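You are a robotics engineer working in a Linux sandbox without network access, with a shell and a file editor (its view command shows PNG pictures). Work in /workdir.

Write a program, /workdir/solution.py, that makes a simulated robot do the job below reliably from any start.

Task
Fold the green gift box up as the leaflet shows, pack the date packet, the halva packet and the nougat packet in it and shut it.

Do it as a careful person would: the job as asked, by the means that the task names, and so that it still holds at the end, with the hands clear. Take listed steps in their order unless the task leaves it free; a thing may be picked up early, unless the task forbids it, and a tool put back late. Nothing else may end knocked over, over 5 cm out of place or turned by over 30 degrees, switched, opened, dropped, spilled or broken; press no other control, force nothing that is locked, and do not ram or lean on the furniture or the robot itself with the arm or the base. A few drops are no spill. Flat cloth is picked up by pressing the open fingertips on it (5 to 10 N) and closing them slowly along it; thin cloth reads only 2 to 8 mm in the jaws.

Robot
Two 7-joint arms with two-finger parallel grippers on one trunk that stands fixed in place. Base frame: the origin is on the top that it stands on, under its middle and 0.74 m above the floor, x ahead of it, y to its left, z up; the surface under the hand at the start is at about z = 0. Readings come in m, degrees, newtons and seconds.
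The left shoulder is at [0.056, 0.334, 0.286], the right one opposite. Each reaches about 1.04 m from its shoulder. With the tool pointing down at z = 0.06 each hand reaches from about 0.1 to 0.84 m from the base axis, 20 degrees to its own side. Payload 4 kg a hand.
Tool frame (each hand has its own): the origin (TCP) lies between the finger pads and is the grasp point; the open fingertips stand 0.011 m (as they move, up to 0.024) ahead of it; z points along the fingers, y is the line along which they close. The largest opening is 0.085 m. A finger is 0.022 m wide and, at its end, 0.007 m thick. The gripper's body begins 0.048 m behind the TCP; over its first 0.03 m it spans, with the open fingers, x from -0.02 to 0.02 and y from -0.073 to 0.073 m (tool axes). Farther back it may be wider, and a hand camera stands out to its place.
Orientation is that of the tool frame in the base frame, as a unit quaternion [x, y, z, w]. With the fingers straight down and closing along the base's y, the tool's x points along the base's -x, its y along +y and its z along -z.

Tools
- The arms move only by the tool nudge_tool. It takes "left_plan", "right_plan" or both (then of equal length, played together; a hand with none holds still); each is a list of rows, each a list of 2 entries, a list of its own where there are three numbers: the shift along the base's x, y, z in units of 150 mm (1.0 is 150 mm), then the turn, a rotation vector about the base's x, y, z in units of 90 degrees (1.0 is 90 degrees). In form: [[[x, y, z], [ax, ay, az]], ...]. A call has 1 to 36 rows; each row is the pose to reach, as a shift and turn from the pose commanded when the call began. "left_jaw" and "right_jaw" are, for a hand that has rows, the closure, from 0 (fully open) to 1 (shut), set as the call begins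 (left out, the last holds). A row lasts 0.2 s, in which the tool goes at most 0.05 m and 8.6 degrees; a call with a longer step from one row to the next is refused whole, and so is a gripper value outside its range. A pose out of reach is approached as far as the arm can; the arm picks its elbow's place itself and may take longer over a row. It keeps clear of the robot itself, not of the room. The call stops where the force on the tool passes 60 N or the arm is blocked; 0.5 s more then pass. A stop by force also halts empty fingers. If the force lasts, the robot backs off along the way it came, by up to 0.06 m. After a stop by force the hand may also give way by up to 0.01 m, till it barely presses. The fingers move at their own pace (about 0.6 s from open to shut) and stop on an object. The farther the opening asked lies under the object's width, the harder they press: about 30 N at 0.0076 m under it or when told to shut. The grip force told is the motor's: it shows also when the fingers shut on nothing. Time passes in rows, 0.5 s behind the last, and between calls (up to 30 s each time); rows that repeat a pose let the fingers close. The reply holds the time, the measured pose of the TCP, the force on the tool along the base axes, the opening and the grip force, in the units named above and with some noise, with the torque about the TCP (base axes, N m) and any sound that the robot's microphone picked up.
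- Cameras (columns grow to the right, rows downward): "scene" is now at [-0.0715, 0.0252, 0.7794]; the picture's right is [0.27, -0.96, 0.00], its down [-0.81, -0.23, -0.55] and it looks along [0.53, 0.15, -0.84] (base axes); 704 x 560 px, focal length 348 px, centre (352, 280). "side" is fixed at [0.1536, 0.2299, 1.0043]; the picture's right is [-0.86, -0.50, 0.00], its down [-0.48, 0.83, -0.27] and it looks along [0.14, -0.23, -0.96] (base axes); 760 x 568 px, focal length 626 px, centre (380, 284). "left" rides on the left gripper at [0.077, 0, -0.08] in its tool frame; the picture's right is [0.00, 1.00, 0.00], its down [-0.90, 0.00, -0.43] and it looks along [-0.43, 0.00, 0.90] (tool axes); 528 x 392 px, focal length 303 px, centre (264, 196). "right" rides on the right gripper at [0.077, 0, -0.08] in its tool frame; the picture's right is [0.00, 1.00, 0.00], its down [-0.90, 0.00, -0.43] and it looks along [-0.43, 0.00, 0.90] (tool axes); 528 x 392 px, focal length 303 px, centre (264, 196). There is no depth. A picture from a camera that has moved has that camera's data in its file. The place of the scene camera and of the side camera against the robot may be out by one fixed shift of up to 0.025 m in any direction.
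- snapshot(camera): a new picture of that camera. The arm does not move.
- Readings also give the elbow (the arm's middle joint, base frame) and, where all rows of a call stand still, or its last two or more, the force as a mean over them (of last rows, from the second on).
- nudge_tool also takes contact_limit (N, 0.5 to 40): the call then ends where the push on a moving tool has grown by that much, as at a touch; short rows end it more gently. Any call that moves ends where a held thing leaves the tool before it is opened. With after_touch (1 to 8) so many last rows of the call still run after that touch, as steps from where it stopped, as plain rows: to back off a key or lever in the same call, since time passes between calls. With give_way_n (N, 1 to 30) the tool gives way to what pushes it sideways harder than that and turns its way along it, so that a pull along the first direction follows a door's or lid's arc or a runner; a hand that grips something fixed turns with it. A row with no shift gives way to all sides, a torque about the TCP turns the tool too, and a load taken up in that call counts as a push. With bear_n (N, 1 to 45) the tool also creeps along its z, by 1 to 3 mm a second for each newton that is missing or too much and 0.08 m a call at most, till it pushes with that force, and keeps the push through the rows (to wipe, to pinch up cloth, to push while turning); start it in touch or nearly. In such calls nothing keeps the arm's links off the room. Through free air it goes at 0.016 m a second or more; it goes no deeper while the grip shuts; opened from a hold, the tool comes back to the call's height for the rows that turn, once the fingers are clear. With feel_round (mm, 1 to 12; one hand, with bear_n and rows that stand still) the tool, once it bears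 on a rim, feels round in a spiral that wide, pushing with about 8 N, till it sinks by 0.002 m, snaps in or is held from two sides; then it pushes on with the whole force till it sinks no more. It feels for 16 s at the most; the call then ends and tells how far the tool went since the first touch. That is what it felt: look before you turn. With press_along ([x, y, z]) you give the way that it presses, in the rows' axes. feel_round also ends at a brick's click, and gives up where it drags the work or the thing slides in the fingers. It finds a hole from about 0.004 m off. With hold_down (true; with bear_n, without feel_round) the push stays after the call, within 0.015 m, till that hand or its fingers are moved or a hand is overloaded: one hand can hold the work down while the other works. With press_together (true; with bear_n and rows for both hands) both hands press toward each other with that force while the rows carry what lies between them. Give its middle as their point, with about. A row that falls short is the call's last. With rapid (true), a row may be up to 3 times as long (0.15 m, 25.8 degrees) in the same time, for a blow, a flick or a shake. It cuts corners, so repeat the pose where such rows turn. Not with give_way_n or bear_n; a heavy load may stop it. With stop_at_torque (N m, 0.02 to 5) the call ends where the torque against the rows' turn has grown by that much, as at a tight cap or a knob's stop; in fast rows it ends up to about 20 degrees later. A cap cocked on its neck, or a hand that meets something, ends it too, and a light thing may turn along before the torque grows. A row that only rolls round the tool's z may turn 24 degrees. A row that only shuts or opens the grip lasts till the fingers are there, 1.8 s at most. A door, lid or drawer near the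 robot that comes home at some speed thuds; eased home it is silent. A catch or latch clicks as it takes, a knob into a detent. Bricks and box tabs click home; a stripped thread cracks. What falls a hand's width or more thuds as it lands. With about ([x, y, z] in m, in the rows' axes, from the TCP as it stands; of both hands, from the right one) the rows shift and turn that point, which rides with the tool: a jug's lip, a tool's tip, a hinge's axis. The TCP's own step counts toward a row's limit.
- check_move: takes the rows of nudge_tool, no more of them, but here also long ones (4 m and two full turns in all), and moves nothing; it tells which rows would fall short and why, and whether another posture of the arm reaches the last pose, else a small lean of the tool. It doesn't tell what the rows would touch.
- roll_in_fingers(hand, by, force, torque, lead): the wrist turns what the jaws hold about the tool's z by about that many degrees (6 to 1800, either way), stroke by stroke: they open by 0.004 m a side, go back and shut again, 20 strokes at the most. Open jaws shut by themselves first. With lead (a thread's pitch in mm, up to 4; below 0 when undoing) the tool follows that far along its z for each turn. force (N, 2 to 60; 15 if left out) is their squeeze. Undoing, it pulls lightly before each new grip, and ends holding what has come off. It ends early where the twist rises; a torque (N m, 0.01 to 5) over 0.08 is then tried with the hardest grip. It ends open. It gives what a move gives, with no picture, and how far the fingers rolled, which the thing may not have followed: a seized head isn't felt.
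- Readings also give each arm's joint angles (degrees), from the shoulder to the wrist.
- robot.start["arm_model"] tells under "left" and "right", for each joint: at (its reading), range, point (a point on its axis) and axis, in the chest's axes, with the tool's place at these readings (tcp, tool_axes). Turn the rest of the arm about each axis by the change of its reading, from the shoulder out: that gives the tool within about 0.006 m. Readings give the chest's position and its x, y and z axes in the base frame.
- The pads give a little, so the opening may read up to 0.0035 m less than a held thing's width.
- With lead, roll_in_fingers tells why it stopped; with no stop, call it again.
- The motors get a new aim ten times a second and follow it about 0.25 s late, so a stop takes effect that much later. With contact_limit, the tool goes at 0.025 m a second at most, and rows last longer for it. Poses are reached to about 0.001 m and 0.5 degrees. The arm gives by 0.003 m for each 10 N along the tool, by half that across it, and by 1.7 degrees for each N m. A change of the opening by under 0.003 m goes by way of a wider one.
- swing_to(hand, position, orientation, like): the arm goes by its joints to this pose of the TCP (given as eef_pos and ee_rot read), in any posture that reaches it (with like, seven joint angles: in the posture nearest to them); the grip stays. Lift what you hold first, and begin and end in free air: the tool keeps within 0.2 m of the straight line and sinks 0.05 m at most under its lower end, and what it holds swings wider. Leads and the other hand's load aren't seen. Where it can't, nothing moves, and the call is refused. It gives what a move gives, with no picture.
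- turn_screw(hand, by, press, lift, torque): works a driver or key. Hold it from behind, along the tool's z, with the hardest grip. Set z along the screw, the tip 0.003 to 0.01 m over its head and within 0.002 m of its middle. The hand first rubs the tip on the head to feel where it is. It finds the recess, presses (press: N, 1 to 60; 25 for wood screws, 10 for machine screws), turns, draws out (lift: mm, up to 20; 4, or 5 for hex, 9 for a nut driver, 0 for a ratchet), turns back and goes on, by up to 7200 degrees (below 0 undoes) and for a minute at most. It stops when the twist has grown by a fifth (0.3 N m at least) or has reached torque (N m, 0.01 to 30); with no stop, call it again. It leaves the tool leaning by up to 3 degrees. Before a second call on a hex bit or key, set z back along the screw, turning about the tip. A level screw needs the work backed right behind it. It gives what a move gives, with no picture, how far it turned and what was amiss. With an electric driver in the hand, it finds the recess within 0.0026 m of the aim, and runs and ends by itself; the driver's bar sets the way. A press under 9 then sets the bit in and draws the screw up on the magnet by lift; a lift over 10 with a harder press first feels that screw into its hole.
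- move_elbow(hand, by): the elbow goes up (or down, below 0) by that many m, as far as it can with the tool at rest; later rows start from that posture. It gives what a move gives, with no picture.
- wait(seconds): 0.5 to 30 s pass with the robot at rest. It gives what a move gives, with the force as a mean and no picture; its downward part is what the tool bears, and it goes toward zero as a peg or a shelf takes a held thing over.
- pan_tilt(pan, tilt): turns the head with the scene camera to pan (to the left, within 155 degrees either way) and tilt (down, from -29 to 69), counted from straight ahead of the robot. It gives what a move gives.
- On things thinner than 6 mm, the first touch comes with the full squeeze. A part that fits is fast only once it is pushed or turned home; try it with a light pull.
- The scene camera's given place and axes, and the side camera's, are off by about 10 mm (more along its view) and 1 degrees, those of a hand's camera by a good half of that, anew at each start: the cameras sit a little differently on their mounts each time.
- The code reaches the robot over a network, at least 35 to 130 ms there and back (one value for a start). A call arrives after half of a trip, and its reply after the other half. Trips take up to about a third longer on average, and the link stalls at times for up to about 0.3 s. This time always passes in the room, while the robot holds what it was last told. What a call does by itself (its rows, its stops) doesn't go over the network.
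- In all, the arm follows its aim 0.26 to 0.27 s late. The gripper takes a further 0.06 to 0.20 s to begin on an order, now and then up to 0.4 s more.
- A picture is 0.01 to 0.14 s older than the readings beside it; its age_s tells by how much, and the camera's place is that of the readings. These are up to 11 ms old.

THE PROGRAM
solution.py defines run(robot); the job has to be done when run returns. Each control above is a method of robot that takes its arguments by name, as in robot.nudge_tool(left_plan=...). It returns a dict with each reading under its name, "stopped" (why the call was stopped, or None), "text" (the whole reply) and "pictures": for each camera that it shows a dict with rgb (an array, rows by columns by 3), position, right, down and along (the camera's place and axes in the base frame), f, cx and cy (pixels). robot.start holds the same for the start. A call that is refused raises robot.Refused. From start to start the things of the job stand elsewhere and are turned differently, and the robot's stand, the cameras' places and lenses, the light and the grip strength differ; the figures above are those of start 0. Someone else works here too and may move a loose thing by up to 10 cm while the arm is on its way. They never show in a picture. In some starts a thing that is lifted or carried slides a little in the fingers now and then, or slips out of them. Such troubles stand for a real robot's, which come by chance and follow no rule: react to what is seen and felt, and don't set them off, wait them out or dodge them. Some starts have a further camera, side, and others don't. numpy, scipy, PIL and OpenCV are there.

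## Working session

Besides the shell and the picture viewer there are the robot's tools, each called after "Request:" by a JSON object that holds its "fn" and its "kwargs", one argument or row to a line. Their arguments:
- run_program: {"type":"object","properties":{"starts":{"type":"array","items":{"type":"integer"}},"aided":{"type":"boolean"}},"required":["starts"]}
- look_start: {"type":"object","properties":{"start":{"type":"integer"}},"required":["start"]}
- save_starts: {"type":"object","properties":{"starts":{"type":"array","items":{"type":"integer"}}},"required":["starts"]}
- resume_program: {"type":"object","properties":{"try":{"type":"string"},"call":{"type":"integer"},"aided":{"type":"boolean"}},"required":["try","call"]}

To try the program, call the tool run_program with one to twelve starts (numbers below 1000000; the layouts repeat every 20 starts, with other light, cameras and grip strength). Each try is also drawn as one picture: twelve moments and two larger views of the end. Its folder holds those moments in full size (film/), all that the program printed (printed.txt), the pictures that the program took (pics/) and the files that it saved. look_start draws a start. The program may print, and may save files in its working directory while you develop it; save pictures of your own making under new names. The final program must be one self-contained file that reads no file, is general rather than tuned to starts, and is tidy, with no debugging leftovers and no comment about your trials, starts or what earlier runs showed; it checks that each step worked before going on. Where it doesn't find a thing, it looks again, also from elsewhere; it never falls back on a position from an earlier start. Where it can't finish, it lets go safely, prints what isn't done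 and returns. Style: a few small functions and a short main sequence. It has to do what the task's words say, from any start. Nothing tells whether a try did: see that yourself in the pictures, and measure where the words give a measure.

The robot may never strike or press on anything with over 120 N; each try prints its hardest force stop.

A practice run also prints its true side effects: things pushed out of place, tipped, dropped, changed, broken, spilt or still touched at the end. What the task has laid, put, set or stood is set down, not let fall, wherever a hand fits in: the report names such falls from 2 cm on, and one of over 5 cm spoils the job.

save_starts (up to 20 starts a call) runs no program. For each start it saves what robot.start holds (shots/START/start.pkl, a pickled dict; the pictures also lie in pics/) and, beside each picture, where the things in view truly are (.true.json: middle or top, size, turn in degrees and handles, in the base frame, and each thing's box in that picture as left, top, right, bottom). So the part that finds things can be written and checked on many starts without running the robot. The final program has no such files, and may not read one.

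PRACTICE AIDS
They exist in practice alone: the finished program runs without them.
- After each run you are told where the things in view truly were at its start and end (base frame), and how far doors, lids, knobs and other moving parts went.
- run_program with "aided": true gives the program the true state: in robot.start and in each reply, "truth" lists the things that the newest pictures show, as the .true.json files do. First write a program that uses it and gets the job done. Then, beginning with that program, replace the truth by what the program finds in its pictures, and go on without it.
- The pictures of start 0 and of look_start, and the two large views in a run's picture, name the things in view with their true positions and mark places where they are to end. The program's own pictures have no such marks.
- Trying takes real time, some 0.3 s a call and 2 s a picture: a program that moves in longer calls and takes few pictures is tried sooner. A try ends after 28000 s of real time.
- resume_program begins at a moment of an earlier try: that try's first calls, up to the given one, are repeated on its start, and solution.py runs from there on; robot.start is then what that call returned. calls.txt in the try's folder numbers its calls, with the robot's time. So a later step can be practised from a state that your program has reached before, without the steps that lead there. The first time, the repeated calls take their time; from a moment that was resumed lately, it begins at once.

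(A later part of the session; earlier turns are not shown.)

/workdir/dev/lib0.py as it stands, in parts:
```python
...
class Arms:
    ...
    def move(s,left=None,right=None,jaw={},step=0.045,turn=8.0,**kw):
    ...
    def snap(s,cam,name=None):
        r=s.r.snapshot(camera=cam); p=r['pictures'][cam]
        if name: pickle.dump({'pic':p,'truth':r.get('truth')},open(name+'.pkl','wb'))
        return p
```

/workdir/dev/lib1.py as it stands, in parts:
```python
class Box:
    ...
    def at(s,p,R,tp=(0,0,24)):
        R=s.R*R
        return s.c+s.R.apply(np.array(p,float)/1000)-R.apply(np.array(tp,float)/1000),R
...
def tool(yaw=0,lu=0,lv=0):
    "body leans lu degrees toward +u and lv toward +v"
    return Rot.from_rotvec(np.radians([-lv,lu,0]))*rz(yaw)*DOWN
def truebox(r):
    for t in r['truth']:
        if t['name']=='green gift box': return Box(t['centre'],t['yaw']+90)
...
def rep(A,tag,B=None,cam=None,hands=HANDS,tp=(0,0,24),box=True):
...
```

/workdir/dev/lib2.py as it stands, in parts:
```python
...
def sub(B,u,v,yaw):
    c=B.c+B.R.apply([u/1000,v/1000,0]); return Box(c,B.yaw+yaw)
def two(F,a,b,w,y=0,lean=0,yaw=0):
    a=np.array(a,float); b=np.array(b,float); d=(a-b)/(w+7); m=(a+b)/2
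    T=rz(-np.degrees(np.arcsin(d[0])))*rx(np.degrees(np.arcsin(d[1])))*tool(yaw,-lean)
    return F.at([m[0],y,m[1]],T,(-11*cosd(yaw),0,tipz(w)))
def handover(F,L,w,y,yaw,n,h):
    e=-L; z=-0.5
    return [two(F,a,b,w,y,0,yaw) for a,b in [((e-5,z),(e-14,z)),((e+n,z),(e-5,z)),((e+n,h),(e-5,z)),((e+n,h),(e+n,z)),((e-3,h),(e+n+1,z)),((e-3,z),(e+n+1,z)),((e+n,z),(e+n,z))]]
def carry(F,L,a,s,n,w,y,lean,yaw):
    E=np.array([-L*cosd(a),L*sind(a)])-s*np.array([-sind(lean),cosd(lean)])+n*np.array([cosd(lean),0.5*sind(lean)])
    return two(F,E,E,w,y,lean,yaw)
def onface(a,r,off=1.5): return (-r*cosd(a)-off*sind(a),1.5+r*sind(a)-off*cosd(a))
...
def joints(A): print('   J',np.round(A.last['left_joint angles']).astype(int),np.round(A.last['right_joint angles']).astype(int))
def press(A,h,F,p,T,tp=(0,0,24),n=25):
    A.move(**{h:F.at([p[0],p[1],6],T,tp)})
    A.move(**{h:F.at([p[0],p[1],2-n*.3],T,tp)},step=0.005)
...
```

```bash
cd /workdir/dev; ls; cat lib0.py lib1.py lib2.py e11.py
```

```text
e1.py
e10.py
e11.py
e2.py
e3.py
e4.py
e5.py
e6.py
e7.py
e8.py
e9.py
lib0.py
lib1.py
lib2.py
ortho.py
parts.py
import numpy as np, cv2, pickle
from scipy.spatial.transform import Rotation as Rot
from PIL import Image
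np.set_printoptions(precision=4, suppress=True, linewidth=160)
HANDS=('left','right')
DOWN=Rot.from_quat([0,1,0,0])
def rx(a): return Rot.from_euler('x',a,degrees=True)
def ry(a): return Rot.from_euler('y',a,degrees=True)
def rz(a): return Rot.from_euler('z',a,degrees=True)
class Arms:
    def __init__(s,robot):
        s.r=robot; s.last=robot.start; s.cmd={}
        for h in HANDS: s.sync(h)
    def sync(s,h): s.cmd[h]=s.pose(h)
    def pose(s,h): return np.array(s.last[h+'_eef_pos']),Rot.from_quat(s.last[h+'_ee_rot'])
    def force(s,h): return np.array(s.last[h+'_ft_force'])
    def move(s,left=None,right=None,jaw={},step=0.045,turn=8.0,**kw):
        ways={h:(w if isinstance(w,list) else [w]) for h,w in (('left',left),('right',right)) if w is not None}
        n=max(len(w) for w in ways.values())
        rows={h:[] for h in ways}; cur={h:s.cmd[h] for h in ways}
        for i in range(n):
            nxt={h:w[min(i,len(w)-1)] for h,w in ways.items()}
            k=max(max(np.linalg.norm(np.array(nxt[h][0])-cur[h][0])/step,np.degrees((nxt[h][1]*cur[h][1].inv()).magnitude())/turn) for h in ways)
            k=max(1,int(np.ceil(k)))
            for h in ways:
                p0,r0=cur[h]; p1,r1=np.array(nxt[h][0],float),nxt[h][1]; rv=(r1*r0.inv()).as_rotvec()
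                rows[h]+=[(p0+(p1-p0)*j/k,Rot.from_rotvec(rv*j/k)*r0) for j in range(1,k+1)]
                cur[h]=(p1,r1)
        N=len(next(iter(rows.values())))
        for a in range(0,N,36):
            args=dict(kw)
            for h in ways:
                p0,r0=s.cmd[h]
                args[h+'_plan']=[[((p-p0)/0.15).tolist(),((r*r0.inv()).as_rotvec()/(np.pi/2)).tolist()] for p,r in rows[h][a:a+36]]
                if h in jaw: args[h+'_jaw']=jaw[h]
            s.last=s.r.nudge_tool(**args)
            for h in ways: s.cmd[h]=rows[h][a:a+36][-1]
            if s.last['stopped']:
                print('STOP',s.last['stopped'][:90])
                for h in ways: s.sync(h)
                return False
        return True
    def snap(s,cam,name=None):
        r=s.r.snapshot(camera=cam); p=r['pictures'][cam]
        if name: pickle.dump({'pic':p,'truth':r.get('truth')},open(name+'.pkl','wb'))
        return p
class Box:
    def __init__(s,c,yaw): s.c=np.array([c[0],c[1],0.]); s.R=rz(yaw); s.yaw=yaw
    def at(s,p,R,tp=(0,0,24)):
        R=s.R*R
        return s.c+s.R.apply(np.array(p,float)/1000)-R.apply(np.array(tp,float)/1000),R
    def local(s,pose,tp=(0,0,24)):
        return s.R.inv().apply(pose[0]+pose[1].apply(np.array(tp,float)/1000)-s.c)*1000
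def tool(yaw=0,lu=0,lv=0):
    "body leans lu degrees toward +u and lv toward +v"
    return Rot.from_rotvec(np.radians([-lv,lu,0]))*rz(yaw)*DOWN
def truebox(r):
    for t in r['truth']:
        if t['name']=='green gift box': return Box(t['centre'],t['yaw']+90)
def angles(r):
    return {''.join(w[0] for w in t['name'][15:].split()):t['now'] for t in r['truth'] if 'now' in t}
def rep(A,tag,B=None,cam=None,hands=HANDS,tp=(0,0,24),box=True):
    r=A.r.snapshot(camera=cam) if cam else A.last
    s=' '.join('%s=%.0f'%(k,v) for k,v in sorted(angles(r).items()) if abs(v)>0.4)
    b=''.join('box %s %.0f t%.0f'%(np.round(B.R.inv().apply(t['centre']-B.c)*1000).astype(int),t['yaw']+90-B.yaw,t['tilt']) for t in r['truth'] if t['name']=='green gift box' and box)
    F=lambda h:A.last.get(h+'_mean force',A.force(h))
    fm=lambda v,n=1:','.join('%.*f'%(n,x) for x in v)
    f=lambda h:'%s(%s) F(%s)'%(h[0],fm(B.local(A.pose(h),tp)),fm(B.R.inv().apply(F(h))))
    print('%.0f'%A.last['time'],tag,'|',s,'|',b,*[f(h) for h in hands])
def sind(a): return np.sin(np.radians(a))
def cosd(a): return np.cos(np.radians(a))
def tipz(w): return np.sqrt(57.5**2-(w/2-5.5)**2)-33.1
def jaw(w): return float(np.clip(1-w/85,0,1))
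def sub(B,u,v,yaw):
    c=B.c+B.R.apply([u/1000,v/1000,0]); return Box(c,B.yaw+yaw)
def two(F,a,b,w,y=0,lean=0,yaw=0):
    a=np.array(a,float); b=np.array(b,float); d=(a-b)/(w+7); m=(a+b)/2
    T=rz(-np.degrees(np.arcsin(d[0])))*rx(np.degrees(np.arcsin(d[1])))*tool(yaw,-lean)
    return F.at([m[0],y,m[1]],T,(-11*cosd(yaw),0,tipz(w)))
def handover(F,L,w,y,yaw,n,h):
    e=-L; z=-0.5
    return [two(F,a,b,w,y,0,yaw) for a,b in [((e-5,z),(e-14,z)),((e+n,z),(e-5,z)),((e+n,h),(e-5,z)),((e+n,h),(e+n,z)),((e-3,h),(e+n+1,z)),((e-3,z),(e+n+1,z)),((e+n,z),(e+n,z))]]
def carry(F,L,a,s,n,w,y,lean,yaw):
    E=np.array([-L*cosd(a),L*sind(a)])-s*np.array([-sind(lean),cosd(lean)])+n*np.array([cosd(lean),0.5*sind(lean)])
    return two(F,E,E,w,y,lean,yaw)
def onface(a,r,off=1.5): return (-r*cosd(a)-off*sind(a),1.5+r*sind(a)-off*cosd(a))
def turn(F,p,yaw0,yaw1,lu=0,lv=0):
    return [F.at(p,tool(y,lu,lv)) for y in np.linspace(yaw0,yaw1,int(abs(yaw1-yaw0)/80)+2)]
def joints(A): print('   J',np.round(A.last['left_joint angles']).astype(int),np.round(A.last['right_joint angles']).astype(int))
def press(A,h,F,p,T,tp=(0,0,24),n=25):
    A.move(**{h:F.at([p[0],p[1],6],T,tp)})
    A.move(**{h:F.at([p[0],p[1],2-n*.3],T,tp)},step=0.005)
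def front(A,B):
    F=sub(B,-59,0,0); w=85; L=57.5
    R=lambda t:rep(A,t,B,tp=(0,0,24))
    H=tool(180,12,0)
    A.move(left=[B.at([25,50,200],tool(90)),B.at([22,0,60],H)],right=two(F,(-L-25,60),(-L-25,60),w),jaw={'left':1,'right':0})
    A.move(right=two(F,(-L-5,8),(-L-14,8),w)); A.snap('side')
    press(A,'left',B,(22,0),H); R('hold'); joints(A)
    W=handover(F,L,w,0,0,6,7)+[carry(F,L,a,6+max(0,a-35)*.4,n,w,0,l,0) for a,l,n in((12,4,7),(18,8,7),(25,12,6),(35,15,5),(45,15,4),(55,15,3))]
    A.move(right=W,step=0.008,turn=4); R('55')
    Q=lambda a:two(F,onface(a,42),onface(a,42),w,0,15)
    A.move(right=[Q(a) for a in (75,95,115,137)],step=0.02); R('over'); joints(A)
    A.last=A.r.wait(seconds=20); R('held')
    A.move(right=[Q(a) for a in (115,95,70)]+[two(F,(-25,80),(-25,80),w)],step=0.03); R('free')
def back(A,B):
    F=sub(B,59,0,180); w=85; L=223.5
    R=lambda t:rep(A,t,B,tp=(0,0,24))
    A.move(left=B.at([22,0,110],tool(180,12,0)))
    H=tool(0,0,10)
    A.move(left=turn(B,[0,60,110],180,0)+[B.at([0,50,30],H)],right=[B.at([-60,-150,150],tool(0)),B.at([150,-150,150],tool(0)),two(F,(-L-5,80),(-L-14,80),w,20,0,180),two(F,(-L-5,8),(-L-14,8),w,20,0,180)]); A.snap('side')
    press(A,'left',B,(0,50),H); R('hold'); joints(A)
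    A.move(right=handover(F,L,w,20,180,4,14),step=0.008,turn=4); R('handover')
    for aa in (((7,4,3),(12,8,3),(18,12,3)),((25,15,3),(35,15,2)),((45,15,2),(55,15,1)),((65,15,1),(75,15,1))):
        A.move(right=[carry(F,L,a,14,n,w,20,l,180) for a,l,n in aa],step=0.025); R('arc %d'%aa[-1][0])
    A.move(right=[carry(F,L,a,14,0,w,20,15,180) for a in (65,55,45,35)],step=0.04); R('back'); joints(A)
    A.snap('scene')
def run(robot):
    A=Arms(robot); B=truebox(robot.start)
    front(A,B); back(A,B)
```

View /workdir/start0/pics/000_scene.png

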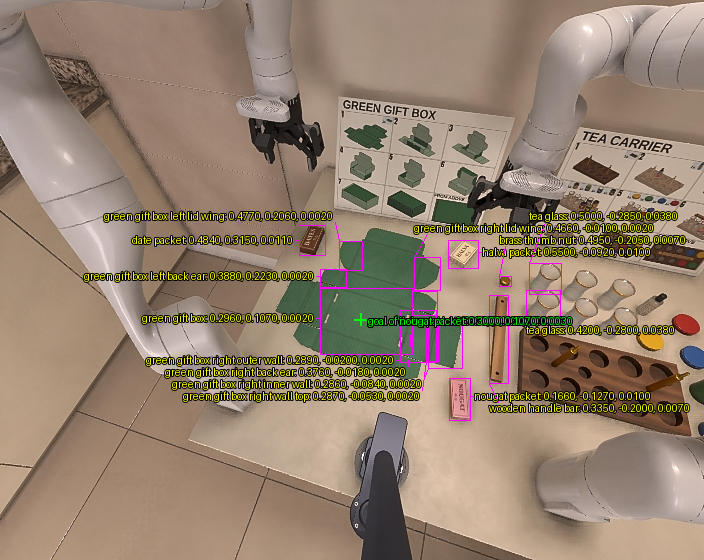

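```bash
cd /workdir; ls v runs runs/014_start0 runs/014_start0/film runs/014_start0/pics; cat runs/014_start0/printed.txt; cat runs/014_start0/calls.txt | cut -c1-150
```

```text
runs:
002_start0
003_start0
004_start0
005_start0
006_start0
007_start0
008_start0
009_start0
010_start0
011_start0
012_start0
013_start0
014_start0

runs/014_start0:
calls.txt
film
film.png
pics
printed.txt
solution.py

runs/014_start0/film:
00_0s.png
01_5s.png
02_5s.png
03_14s.png
04_36s.png
05_46s.png
06_46s.png
07_52s.png
08_58s.png
09_59s.png
10_59s.png
11_59s.png

runs/014_start0/pics:
000_left.json
000_left.png
000_right.json
000_right.png
000_scene.json
000_scene.png
000_side.json
000_side.png
004_side.json
004_side.png
016_side.json
016_side.png
027_scene.json
027_scene.png

v:
leaf.png
m0.png
m1.png
ortho.png
top.png
9 hold |  | box [0 0 2] 0 t0 l(23.7,0.3,4.7) F(-1.3,4.2,21.8) r(-136.1,0.4,-4.8) F(0.0,-0.4,-0.2)
   J [ 21  41 -19 115  10  36 -44] [ 64  45 -20 104  25  35  72]
14 55 | fw=51 | box [ 3 -1  2] 0 t0 l(26.3,-0.5,4.5) F(1.9,1.7,20.7) r(-97.5,0.7,19.4) F(-7.0,-0.9,2.4)
15 over | fw=131 | box [ 3 -1  2] 0 t0 l(26.3,-0.5,4.5) F(2.1,2.3,20.7) r(-38.0,1.1,16.9) F(-3.1,0.6,3.2)
   J [ 21  41 -19 115  11  36 -43] [ 70  42  -9 104  36  37  71]
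36 held | fw=132 | box [ 3 -1  2] 0 t0 l(26.3,-0.7,4.5) F(1.9,2.0,21.1) r(-37.6,0.8,16.6) F(-2.7,1.0,2.3)
38 free | fw=78 | box [ 3 -1  2] 0 t0 l(26.3,-0.7,4.5) F(1.8,2.0,20.9) r(-96.0,1.2,66.3) F(-0.4,0.6,-0.3)
48 hold | fw=78 | box [ 2 -1  2] 0 t0 l(-1.0,48.9,2.3) F(-1.9,3.4,30.3) r(303.1,-21.0,-5.5) F(-0.2,0.5,0.0)
   J [ -5  41 -43 139  78  18  78] [ 30  67 -19  48  20  67 126]
52 handover | bw=2 fw=78 l=3 | box [ 1 -1  2] 0 t0 l(-1.5,48.7,2.3) F(-2.2,2.1,30.5) r(294.9,-22.0,-11.7) F(7.3,0.2,0.1)
53 arc 18 | bw=10 fw=78 l=10 tf=3 | box [ 1 -1  2] 0 t0 l(-1.7,48.6,2.5) F(-1.7,2.4,30.1) r(277.7,-21.7,40.9) F(5.6,-0.9,0.3)
55 arc 35 | bw=20 fw=78 l=20 tf=5 | box [ 1 -1  2] 0 t0 l(-1.7,48.6,2.5) F(-1.0,2.5,30.8) r(243.5,-21.1,100.3) F(1.9,-0.6,-0.3)
56 arc 55 | bw=38 fw=78 l=22 tf=5 | box [ 1 -1  2] 0 t0 l(-1.7,48.6,2.5) F(-1.7,1.9,30.3) r(190.3,-20.8,155.4) F(1.5,-0.4,-0.4)
58 arc 75 | bw=60 fw=78 l=20 tf=4 | box [ 1 -1  2] 0 t0 l(-1.6,48.6,2.5) F(-1.9,2.4,31.2) r(119.4,-20.4,187.8) F(0.6,0.1,-0.9)
59 back | bw=28 fw=78 l=9 tf=2 | box [ 1 -1  2] 0 t0 l(-1.6,48.5,2.5) F(-2.5,3.0,30.1) r(245.5,-20.7,98.3) F(0.3,-0.2,-0.6)
   J [ -5  41 -43 139  78  18  78] [ 29  67 -25  32  12  95 135]
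1 5.3 s nudge_tool
2 6.3 s nudge_tool
3 6.4 s snapshot
4 7.5 s nudge_tool
5 8.7 s nudge_tool
6 13.9 s nudge_tool
7 15.4 s nudge_tool
8 36.0 s wait
9 37.8 s nudge_tool
10 39.0 s nudge_tool
11 45.7 s nudge_tool
12 45.9 s snapshot
13 46.8 s nudge_tool
14 48.0 s nudge_tool
15 51.9 s nudge_tool
16 53.2 s nudge_tool
17 54.6 s nudge_tool
18 56.1 s nudge_tool
19 57.5 s nudge_tool
20 58.9 s nudge_tool
21 59.0 s snapshot
```

View /workdir/v/leaf.png

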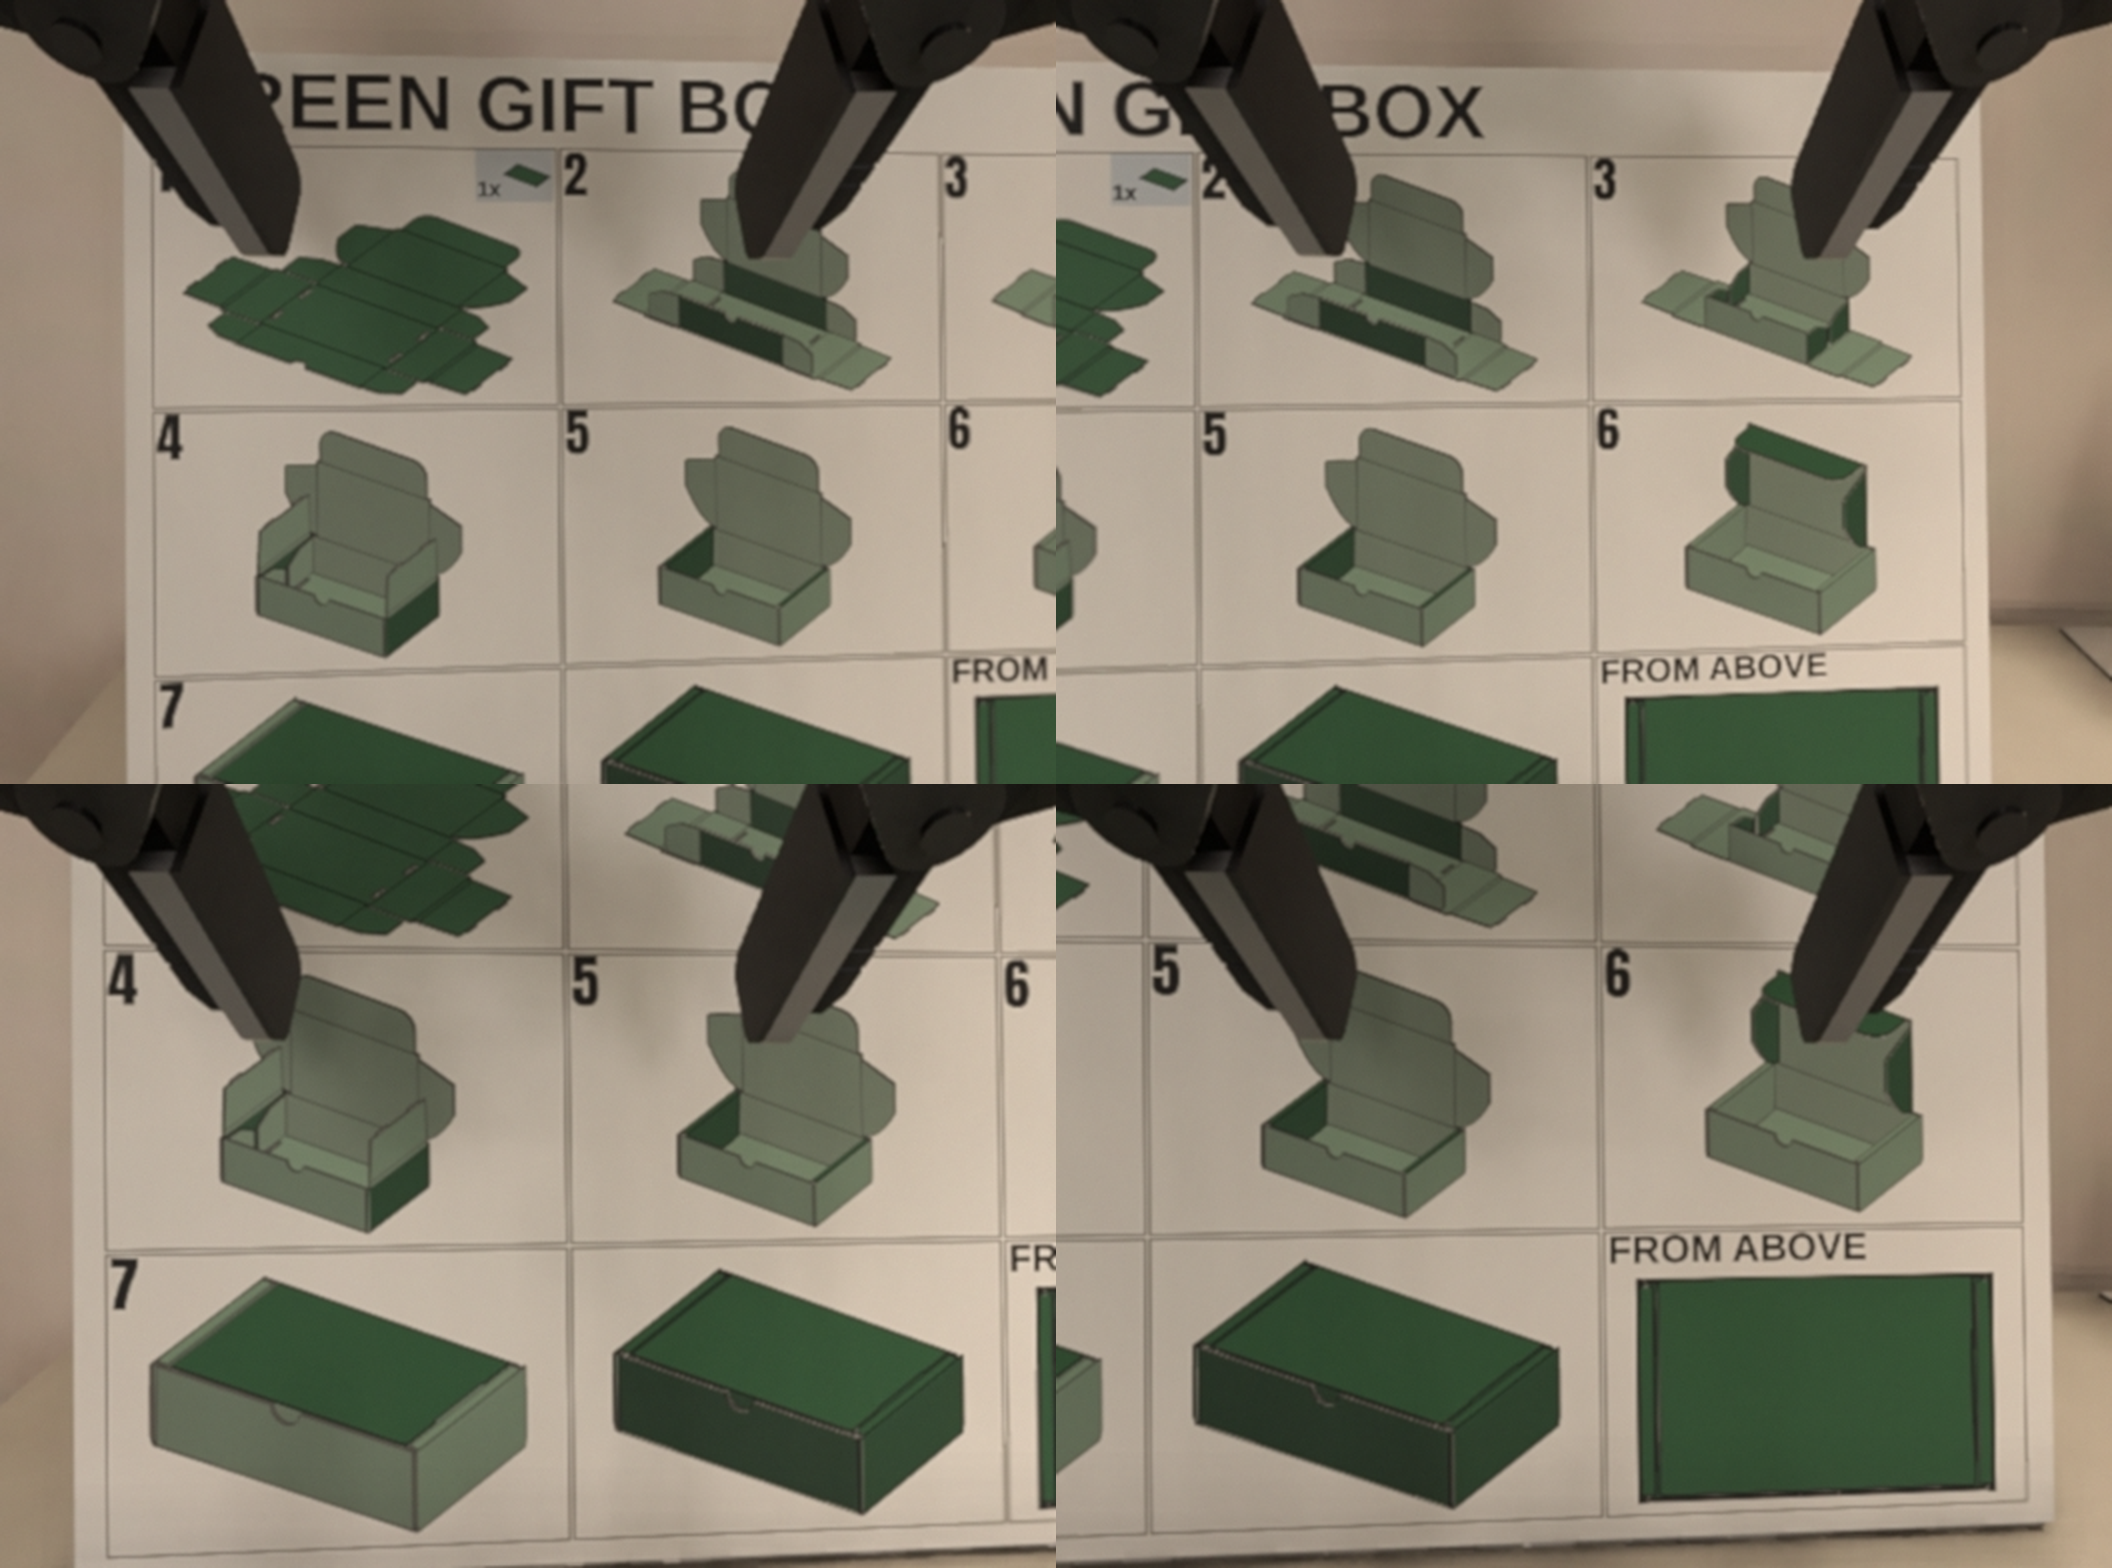

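View /workdir/runs/014_start0/film.png

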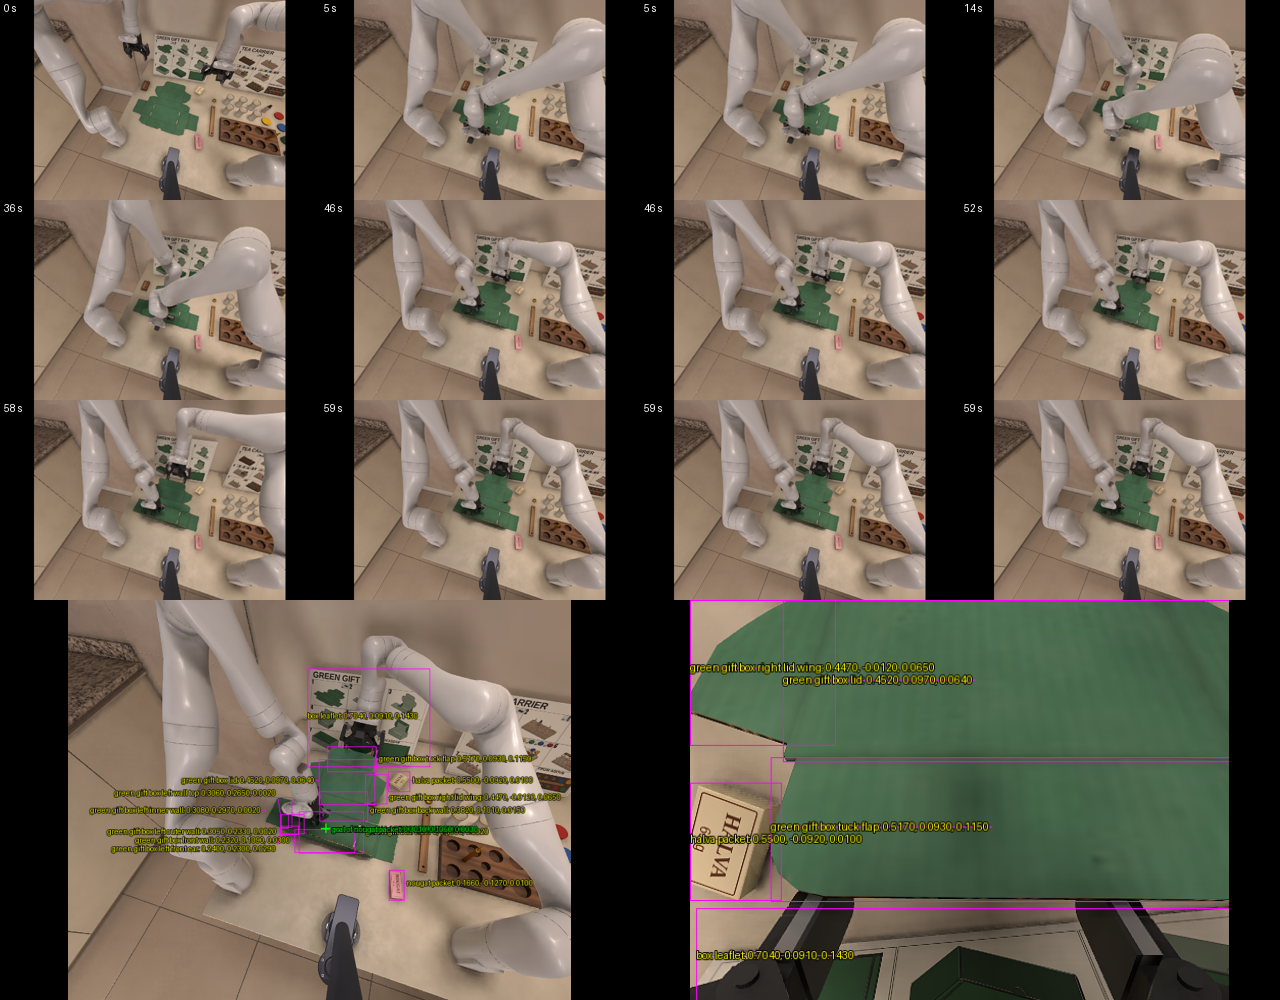

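```bash
cd /workdir; python3 -c "
import json
for t in json.load(open('shots/0/pics/000_side.true.json'))[:0]: pass
" 2>/dev/null; ls shots/0/pics; python3 - <<'E'
import json,glob
d=json.load(open(glob.glob('/workdir/shots/0/pics/*side*.true.json')[0]))
d=d if isinstance(d,list) else d['things']
for t in d:
    if 'green' in t['name']: print({k:v for k,v in t.items() if k not in('box',)})
E
cat > dev/e12.py <<'E'
def front(A,B):
    F=sub(B,-59,0,0); w=85; L=57.5
    R=lambda t:rep(A,t,B,tp=(0,0,24))
    H=tool(180,12,0)
    A.move(left=[B.at([25,50,200],tool(90)),B.at([22,0,60],H)],right=two(F,(-L-25,60),(-L-25,60),w),jaw={'left':1,'right':0})
    A.move(right=two(F,(-L-5,8),(-L-14,8),w)); A.snap('side')
    press(A,'left',B,(22,0),H,n=30); R('hold')
    W=handover(F,L,w,0,0,6,7)+[carry(F,L,a,6+max(0,a-35)*.4,n,w,0,l,0) for a,l,n in((12,4,7),(18,8,7),(25,12,6),(35,15,5),(45,15,4),(55,15,3))]
    A.move(right=W,step=0.008,turn=4); R('55')
    Q=lambda a:two(F,onface(a,42),onface(a,42),w,0,20)
    A.move(right=[Q(a) for a in (75,95,115,135,156)],step=0.02); R('over')
    A.last=A.r.wait(seconds=12); R('held')
    A.move(right=[Q(a) for a in (135,115,95,70)]+[two(F,(-25,90),(-25,90),w)],step=0.03); R('free')
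def back(A,B):
    F=sub(B,59,0,180); w=85; L=223.5
    R=lambda t:rep(A,t,B,tp=(0,0,24))
    A.move(left=B.at([22,0,110],tool(180,12,0)))
    H=tool(0,0,0)
    A.move(left=[B.at([100,60,130],tool(180)),B.at([200,60,130],tool(90)),two(F,(-L-5,100),(-L-14,100),w,0,0,180)])
    A.move(right=[B.at([-25,0,100],H),B.at([-25,0,30],H)],left=two(F,(-L-5,8),(-L-14,8),w,0,0,180),jaw={'left':0,'right':1}); A.snap('side')
    press(A,'right',B,(-25,0),H,n=30); R('hold'); joints(A)
    A.move(left=handover(F,L,w,0,180,4,14),step=0.008,turn=4); R('handover')
    A.move(left=[carry(F,L,a,14,n,w,0,l,180) for a,l,n in ((7,4,3),(12,8,3),(18,12,3),(25,15,3),(35,15,2),(45,15,2),(55,15,1))],step=0.025); R('arc 55')
    E=onface(55,L-25)
    A.move(left=[two(F,E,E,0,0,15,180)],jaw={'left':1}); R('closed')
    A.move(left=[F.at([E[0]-8,0,E[1]],tool(y,-15)) for y in (240,300,360)]); R('rolled'); joints(A)
    Q=lambda a,r,l=25:two(F,onface(a,r),onface(a,r),0,0,l)
    A.move(left=[Q(70,L-30),Q(88,L-40)]); R('88')
    for r in (120,70,42): A.move(left=Q(90,r),step=0.02); R('slide %d'%r)
    for a in (110,130,145,156): A.move(left=Q(a,42),step=0.02); R('over %d'%a)
    joints(A); A.snap('scene'); A.snap('side')
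    A.last=A.r.wait(seconds=12); R('held')
    A.move(left=[Q(a,42,l) for a,l in ((135,25),(115,30),(95,35),(75,45))],step=0.03); R('free')
    A.move(left=[F.at([-80,0,40],tool(0,-45)),F.at([-200,0,140],tool(0,-25))]); R('clear'); joints(A)
    A.snap('scene')
def run(robot):
    A=Arms(robot); B=truebox(robot.start)
    front(A,B); back(A,B)
E
cd dev; cat lib0.py lib1.py lib2.py e12.py > ../solution.py
```

```text
000_left.json
000_left.png
000_left.true.json
000_right.json
000_right.png
000_right.true.json
000_scene.json
000_scene.png
000_scene.true.json
000_side.json
000_side.png
000_side.true.json
{'name': 'green gift box', 'centre': [0.296, 0.107, 0.002], 'size': [0.196, 0.118, 0.003], 'yaw': -93.0, 'tilt': 0, 'foot_top_z': [0.0, 0.003]}
{'name': 'green gift box inside', 'top': [0.3, 0.107, 0.003], 'size': [0.152, 0.091], 'yaw': -93.0}
{'name': 'green gift box right lid wing', 'centre': [0.466, -0.01, 0.002], 'handles': [[0.477, -0.03, 0.002]], 'moves': 'turns', 'axis': [-1.0, 0.05, 0.0], 'pivot': [0.464, 0.011, 0.002], 'now': 0.0, 'shut_open': [90.0, 0.0]}
{'name': 'green gift box right back ear', 'centre': [0.376, -0.018, 0.002], 'handles': [[0.371, -0.039, 0.002]], 'moves': 'turns', 'axis': [-1.0, 0.05, 0.0], 'pivot': [0.379, 0.008, 0.002], 'now': 0.0, 'shut_open': [90.0, 0.0]}
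{'name': 'green gift box right inner wall', 'centre': [0.286, -0.084, 0.002], 'handles': [[0.285, -0.105, 0.002]], 'moves': 'turns', 'axis': [-1.0, 0.05, 0.0], 'pivot': [0.287, -0.056, 0.002], 'now': 0.0, 'shut_open': [90.0, 0.0]}
{'name': 'green gift box right wall top', 'centre': [0.287, -0.053, 0.002], 'moves': 'turns', 'axis': [-1.0, 0.05, 0.0], 'pivot': [0.288, -0.049, 0.002], 'now': 0.0, 'shut_open': [90.0, 0.0]}
{'name': 'green gift box left lid wing', 'centre': [0.477, 0.206, 0.002], 'handles': [[0.49, 0.225, 0.002]], 'moves': 'turns', 'axis': [1.0, -0.05, 0.0], 'pivot': [0.473, 0.185, 0.002], 'now': 0.0, 'shut_open': [90.0, 0.0]}
{'name': 'green gift box right outer wall', 'centre': [0.289, -0.02, 0.002], 'moves': 'turns', 'axis': [-1.0, 0.05, 0.0], 'pivot': [0.291, 0.009, 0.002], 'now': -0.0, 'shut_open': [90.0, 0.0]}
{'name': 'green gift box left back ear', 'centre': [0.388, 0.223, 0.002], 'handles': [[0.385, 0.244, 0.002]], 'moves': 'turns', 'axis': [1.0, -0.05, 0.0], 'pivot': [0.389, 0.197, 0.002], 'now': 0.0, 'shut_open': [90.0, 0.0]}
```

Request:
{"fn": "run_program", "kwargs": {
  "starts": [0],
  "aided": true
}}

```text
start 0: the program ran to its end; ended at 80 s after 33 calls; force stops 0; side effects: gift box is still touched; gift box flap is still touched; picture: runs/015_start0/film.png
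truly, at the start (base frame, m): green gift box middle [0.296, 0.107, 0.002], turned -93.0 degrees; date packet middle [0.484, 0.315, 0.011], turned 0.0 degrees; green gift box inside top [0.3, 0.107, 0.003], turned -93.0 degrees; halva packet middle [0.55, -0.092, 0.01], turned -25.0 degrees; nougat packet middle [0.166, -0.127, 0.01], turned -169.0 degrees; brass thumb nut middle [0.495, -0.205, 0.007], turned 0.0 degrees; green gift box right lid wing middle [0.466, -0.01, 0.002], turned to 0.0 degrees (shut 90.0, open 0.0); tea glass middle [0.42, -0.28, 0.038], turned 0.0 degrees; green gift box right back ear middle [0.376, -0.018, 0.002], turned to 0.0 degrees (shut 90.0, open 0.0); wooden handle bar middle [0.335, -0.2, 0.007], turned 0.0 degrees; tea glass middle [0.5, -0.285, 0.038], turned 0.0 degrees; green gift box right inner wall middle [0.286, -0.084, 0.002], turned to 0.0 degrees (shut 90.0, open 0.0); green gift box right wall top middle [0.287, -0.053, 0.002], turned to 0.0 degrees (shut 90.0, open 0.0); green gift box left lid wing middle [0.477, 0.206, 0.002], turned to 0.0 degrees (shut 90.0, open 0.0); green gift box right outer wall middle [0.289, -0.02, 0.002], turned to -0.0 degrees (shut 90.0, open 0.0); green gift box left back ear middle [0.388, 0.223, 0.002], turned to 0.0 degrees (shut 90.0, open 0.0)
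truly, at the end (base frame, m): green gift box middle [0.278, 0.111, 0.002], turned -93.0 degrees; date packet middle [0.484, 0.315, 0.011], turned 0.0 degrees; green gift box inside top [0.282, 0.111, 0.003], turned -93.0 degrees; halva packet middle [0.55, -0.092, 0.01], turned -25.0 degrees; nougat packet middle [0.166, -0.127, 0.01], turned -169.0 degrees; green gift box front wall middle [0.217, 0.114, 0.03], turned to 86.5 degrees (shut 90.0, open 0.0); green gift box tuck flap middle [0.293, 0.11, 0.1], turned to -47.5 degrees (shut 90.0, open 0.0); green gift box lid middle [0.345, 0.107, 0.044], turned to 135.7 degrees (shut 90.0, open 0.0); green gift box back wall middle [0.365, 0.106, 0.007], turned to 11.6 degrees (shut 90.0, open 0.0); green gift box left outer wall middle [0.285, 0.238, 0.002], turned to 0.6 degrees (shut 90.0, open 0.0); green gift box right outer wall middle [0.27, -0.017, 0.002], turned to 0.3 degrees (shut 90.0, open 0.0); green gift box left front ear middle [0.218, 0.235, 0.029], turned to -12.6 degrees (shut 90.0, open 0.0); green gift box right front ear middle [0.204, -0.006, 0.029], turned to -12.6 degrees (shut 90.0, open 0.0); green gift box left lid wing middle [0.357, 0.211, 0.055], turned to -34.8 degrees (shut 90.0, open 0.0); green gift box right lid wing middle [0.344, 0.002, 0.055], turned to -34.9 degrees (shut 90.0, open 0.0); box leaflet middle [0.704, 0.091, 0.143], turned -87.0 degrees
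truly, parts that move: green gift box right lid wing turns from 90 (shut) to 0 (open) degrees: 0 at the start, -68.3 to 0 on the way, -34.9 at the end; green gift box right back ear turns from 90 (shut) to 0 (open) degrees: 0 at the start, 0 to 0.5 on the way, 0.5 at the end; green gift box right inner wall turns from 90 (shut) to 0 (open) degrees: 0 at the start, 0 to 0 on the way, 0 at the end; green gift box right wall top turns from 90 (shut) to 0 (open) degrees: 0 at the start, 0 to 0 on the way, -0 at the end; green gift box left lid wing turns from 90 (shut) to 0 (open) degrees: 0 at the start, -68.1 to 0 on the way, -34.8 at the end; green gift box right outer wall turns from 90 (shut) to 0 (open) degrees: -0 at the start, -0 to 0.9 on the way, 0.3 at the end; green gift box left back ear turns from 90 (shut) to 0 (open) degrees: 0 at the start, 0 to 0.1 on the way, 0.1 at the end; green gift box front wall turns from 90 (shut) to 0 (open) degrees: 0 at the start, 0 to 146.6 on the way, 86.5 at the end
 | box [-1  1  2] 0 t0 l(292.8,2.3,-13.1) F(3.5,1.3,1.2) r(-26.8,1.8,2.6) F(-3.5,-2.0,17.9)
48 arc 55 | bw=44 fw=87 l=14 lfe=-13 rfe=-13 tf=4 | box [-1  1  2] 0 t0 l(188.9,-0.2,154.2) F(0.7,0.3,-0.4) r(-26.8,1.9,2.6) F(-3.0,-1.5,18.1)
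50 closed | bw=48 fw=87 l=11 lfe=-13 rfe=-13 tf=3 | box [-1  1  2] 0 t0 l(184.6,0.4,160.5) F(2.1,0.6,-0.3) r(-26.7,1.9,2.6) F(-3.9,-1.4,18.4)
55 rolled | bw=51 fw=87 l=9 lfe=-13 rfe=-13 tf=3 | box [-1  1  2] 0 t0 l(181.5,-0.6,163.4) F(1.5,-0.5,-0.2) r(-26.3,2.0,2.6) F(-2.6,-2.5,17.4)
   J [ 17  41 -16  74   4  80 -29] [ 52  47 -20  98  23  40  93]
56 88 | bw=81 fw=87 l=10 lfe=-13 rfe=-13 tf=2 | box [-1  1  2] 0 t0 l(77.2,-0.5,179.3) F(1.1,-0.1,-0.2) r(-26.3,2.0,2.6) F(-3.6,-2.6,17.5)
58 slide 120 | bw=49 fw=87 l=67 lfe=-13 rfe=-13 tf=1 | box [-1  1  2] 0 t0 l(70.2,-0.3,116.3) F(0.8,0.4,0.7) r(-26.2,2.3,2.6) F(-2.7,-2.5,16.8)
59 slide 70 | bw=34 fw=87 l=93 lfe=-13 rfe=-13 tf=-12 | box [-1  1  2] 0 t0 l(81.1,-0.8,76.6) F(15.6,-1.3,18.8) r(-26.2,2.2,2.5) F(-3.2,-3.0,16.9)
60 slide 42 | bw=5 fw=87 l=130 lfe=-13 low=1 rfe=-13 row=1 tf=-40 | box [-7  3  2] 0 t0 l(80.0,0.1,42.7) F(15.1,0.1,8.2) r(-28.5,2.6,2.4) F(-5.9,-2.0,16.1)
61 over 110 | fw=87 l=134 lfe=-13 low=1 rfe=-13 tf=-47 | box [-16   3   2] 0 t0 l(69.3,0.6,41.8) F(17.4,0.5,6.4) r(-30.1,3.9,2.6) F(-7.0,0.1,17.1)
62 over 130 | bw=9 fw=86 l=138 lfe=-13 llw=-2 low=1 rbe=0 rfe=-13 rlw=-2 row=0 tf=-87 | box [-19   3   2] 0 t0 l(55.5,0.5,40.4) F(14.7,2.5,19.3) r(-30.4,3.7,2.8) F(-8.2,-1.2,16.3)
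62 over 145 | bw=16 fw=86 l=141 lfe=-13 llw=-9 low=1 rbe=0 rfe=-13 rlw=-9 row=0 tf=-91 | box [-19   3   2] 0 t0 l(49.2,0.2,38.0) F(13.3,4.8,33.3) r(-30.4,3.8,2.8) F(-8.2,0.5,16.4)
63 over 156 | bw=14 fw=86 l=143 lfe=-13 llw=-14 low=1 rbe=0 rfe=-13 rlw=-14 tf=-83 | box [-19   3   2] 0 t0 l(49.3,0.4,35.8) F(17.4,5.3,41.8) r(-30.5,3.8,2.8) F(-8.6,0.0,17.9)
   J [ 18  45 -18 100   1  57 -31] [ 52  47 -20  98  23  39  93]
76 held | bw=1 fw=86 l=158 lfe=-13 llw=-68 low=1 rbe=0 rfe=-13 rlw=-68 tf=-68 | box [-19   3   2] 0 t0 l(45.1,-0.4,23.8) F(19.5,3.0,24.3) r(-31.2,3.6,2.7) F(-8.6,-0.4,17.2)
78 free | bw=12 fw=86 l=136 lfe=-13 llw=-35 low=1 rbe=0 rfe=-13 rlw=-35 tf=-48 | box [-19   3   2] 0 t0 l(77.8,0.5,34.0) F(-0.3,-0.3,0.4) r(-29.0,3.4,2.6) F(-6.3,-0.7,17.8)
80 clear | bw=12 fw=86 l=136 lfe=-13 llw=-35 low=1 rfe=-13 rlw=-35 tf=-48 | box [-18   3   2] 0 t0 l(259.2,0.4,142.6) F(0.5,-0.8,-0.5) r(-28.9,3.3,2.6) F(-6.3,-1.2,18.3)
   J [ 17  62 -14  36   3 106 -23] [ 52  47 -20  98  23  39  93]
```

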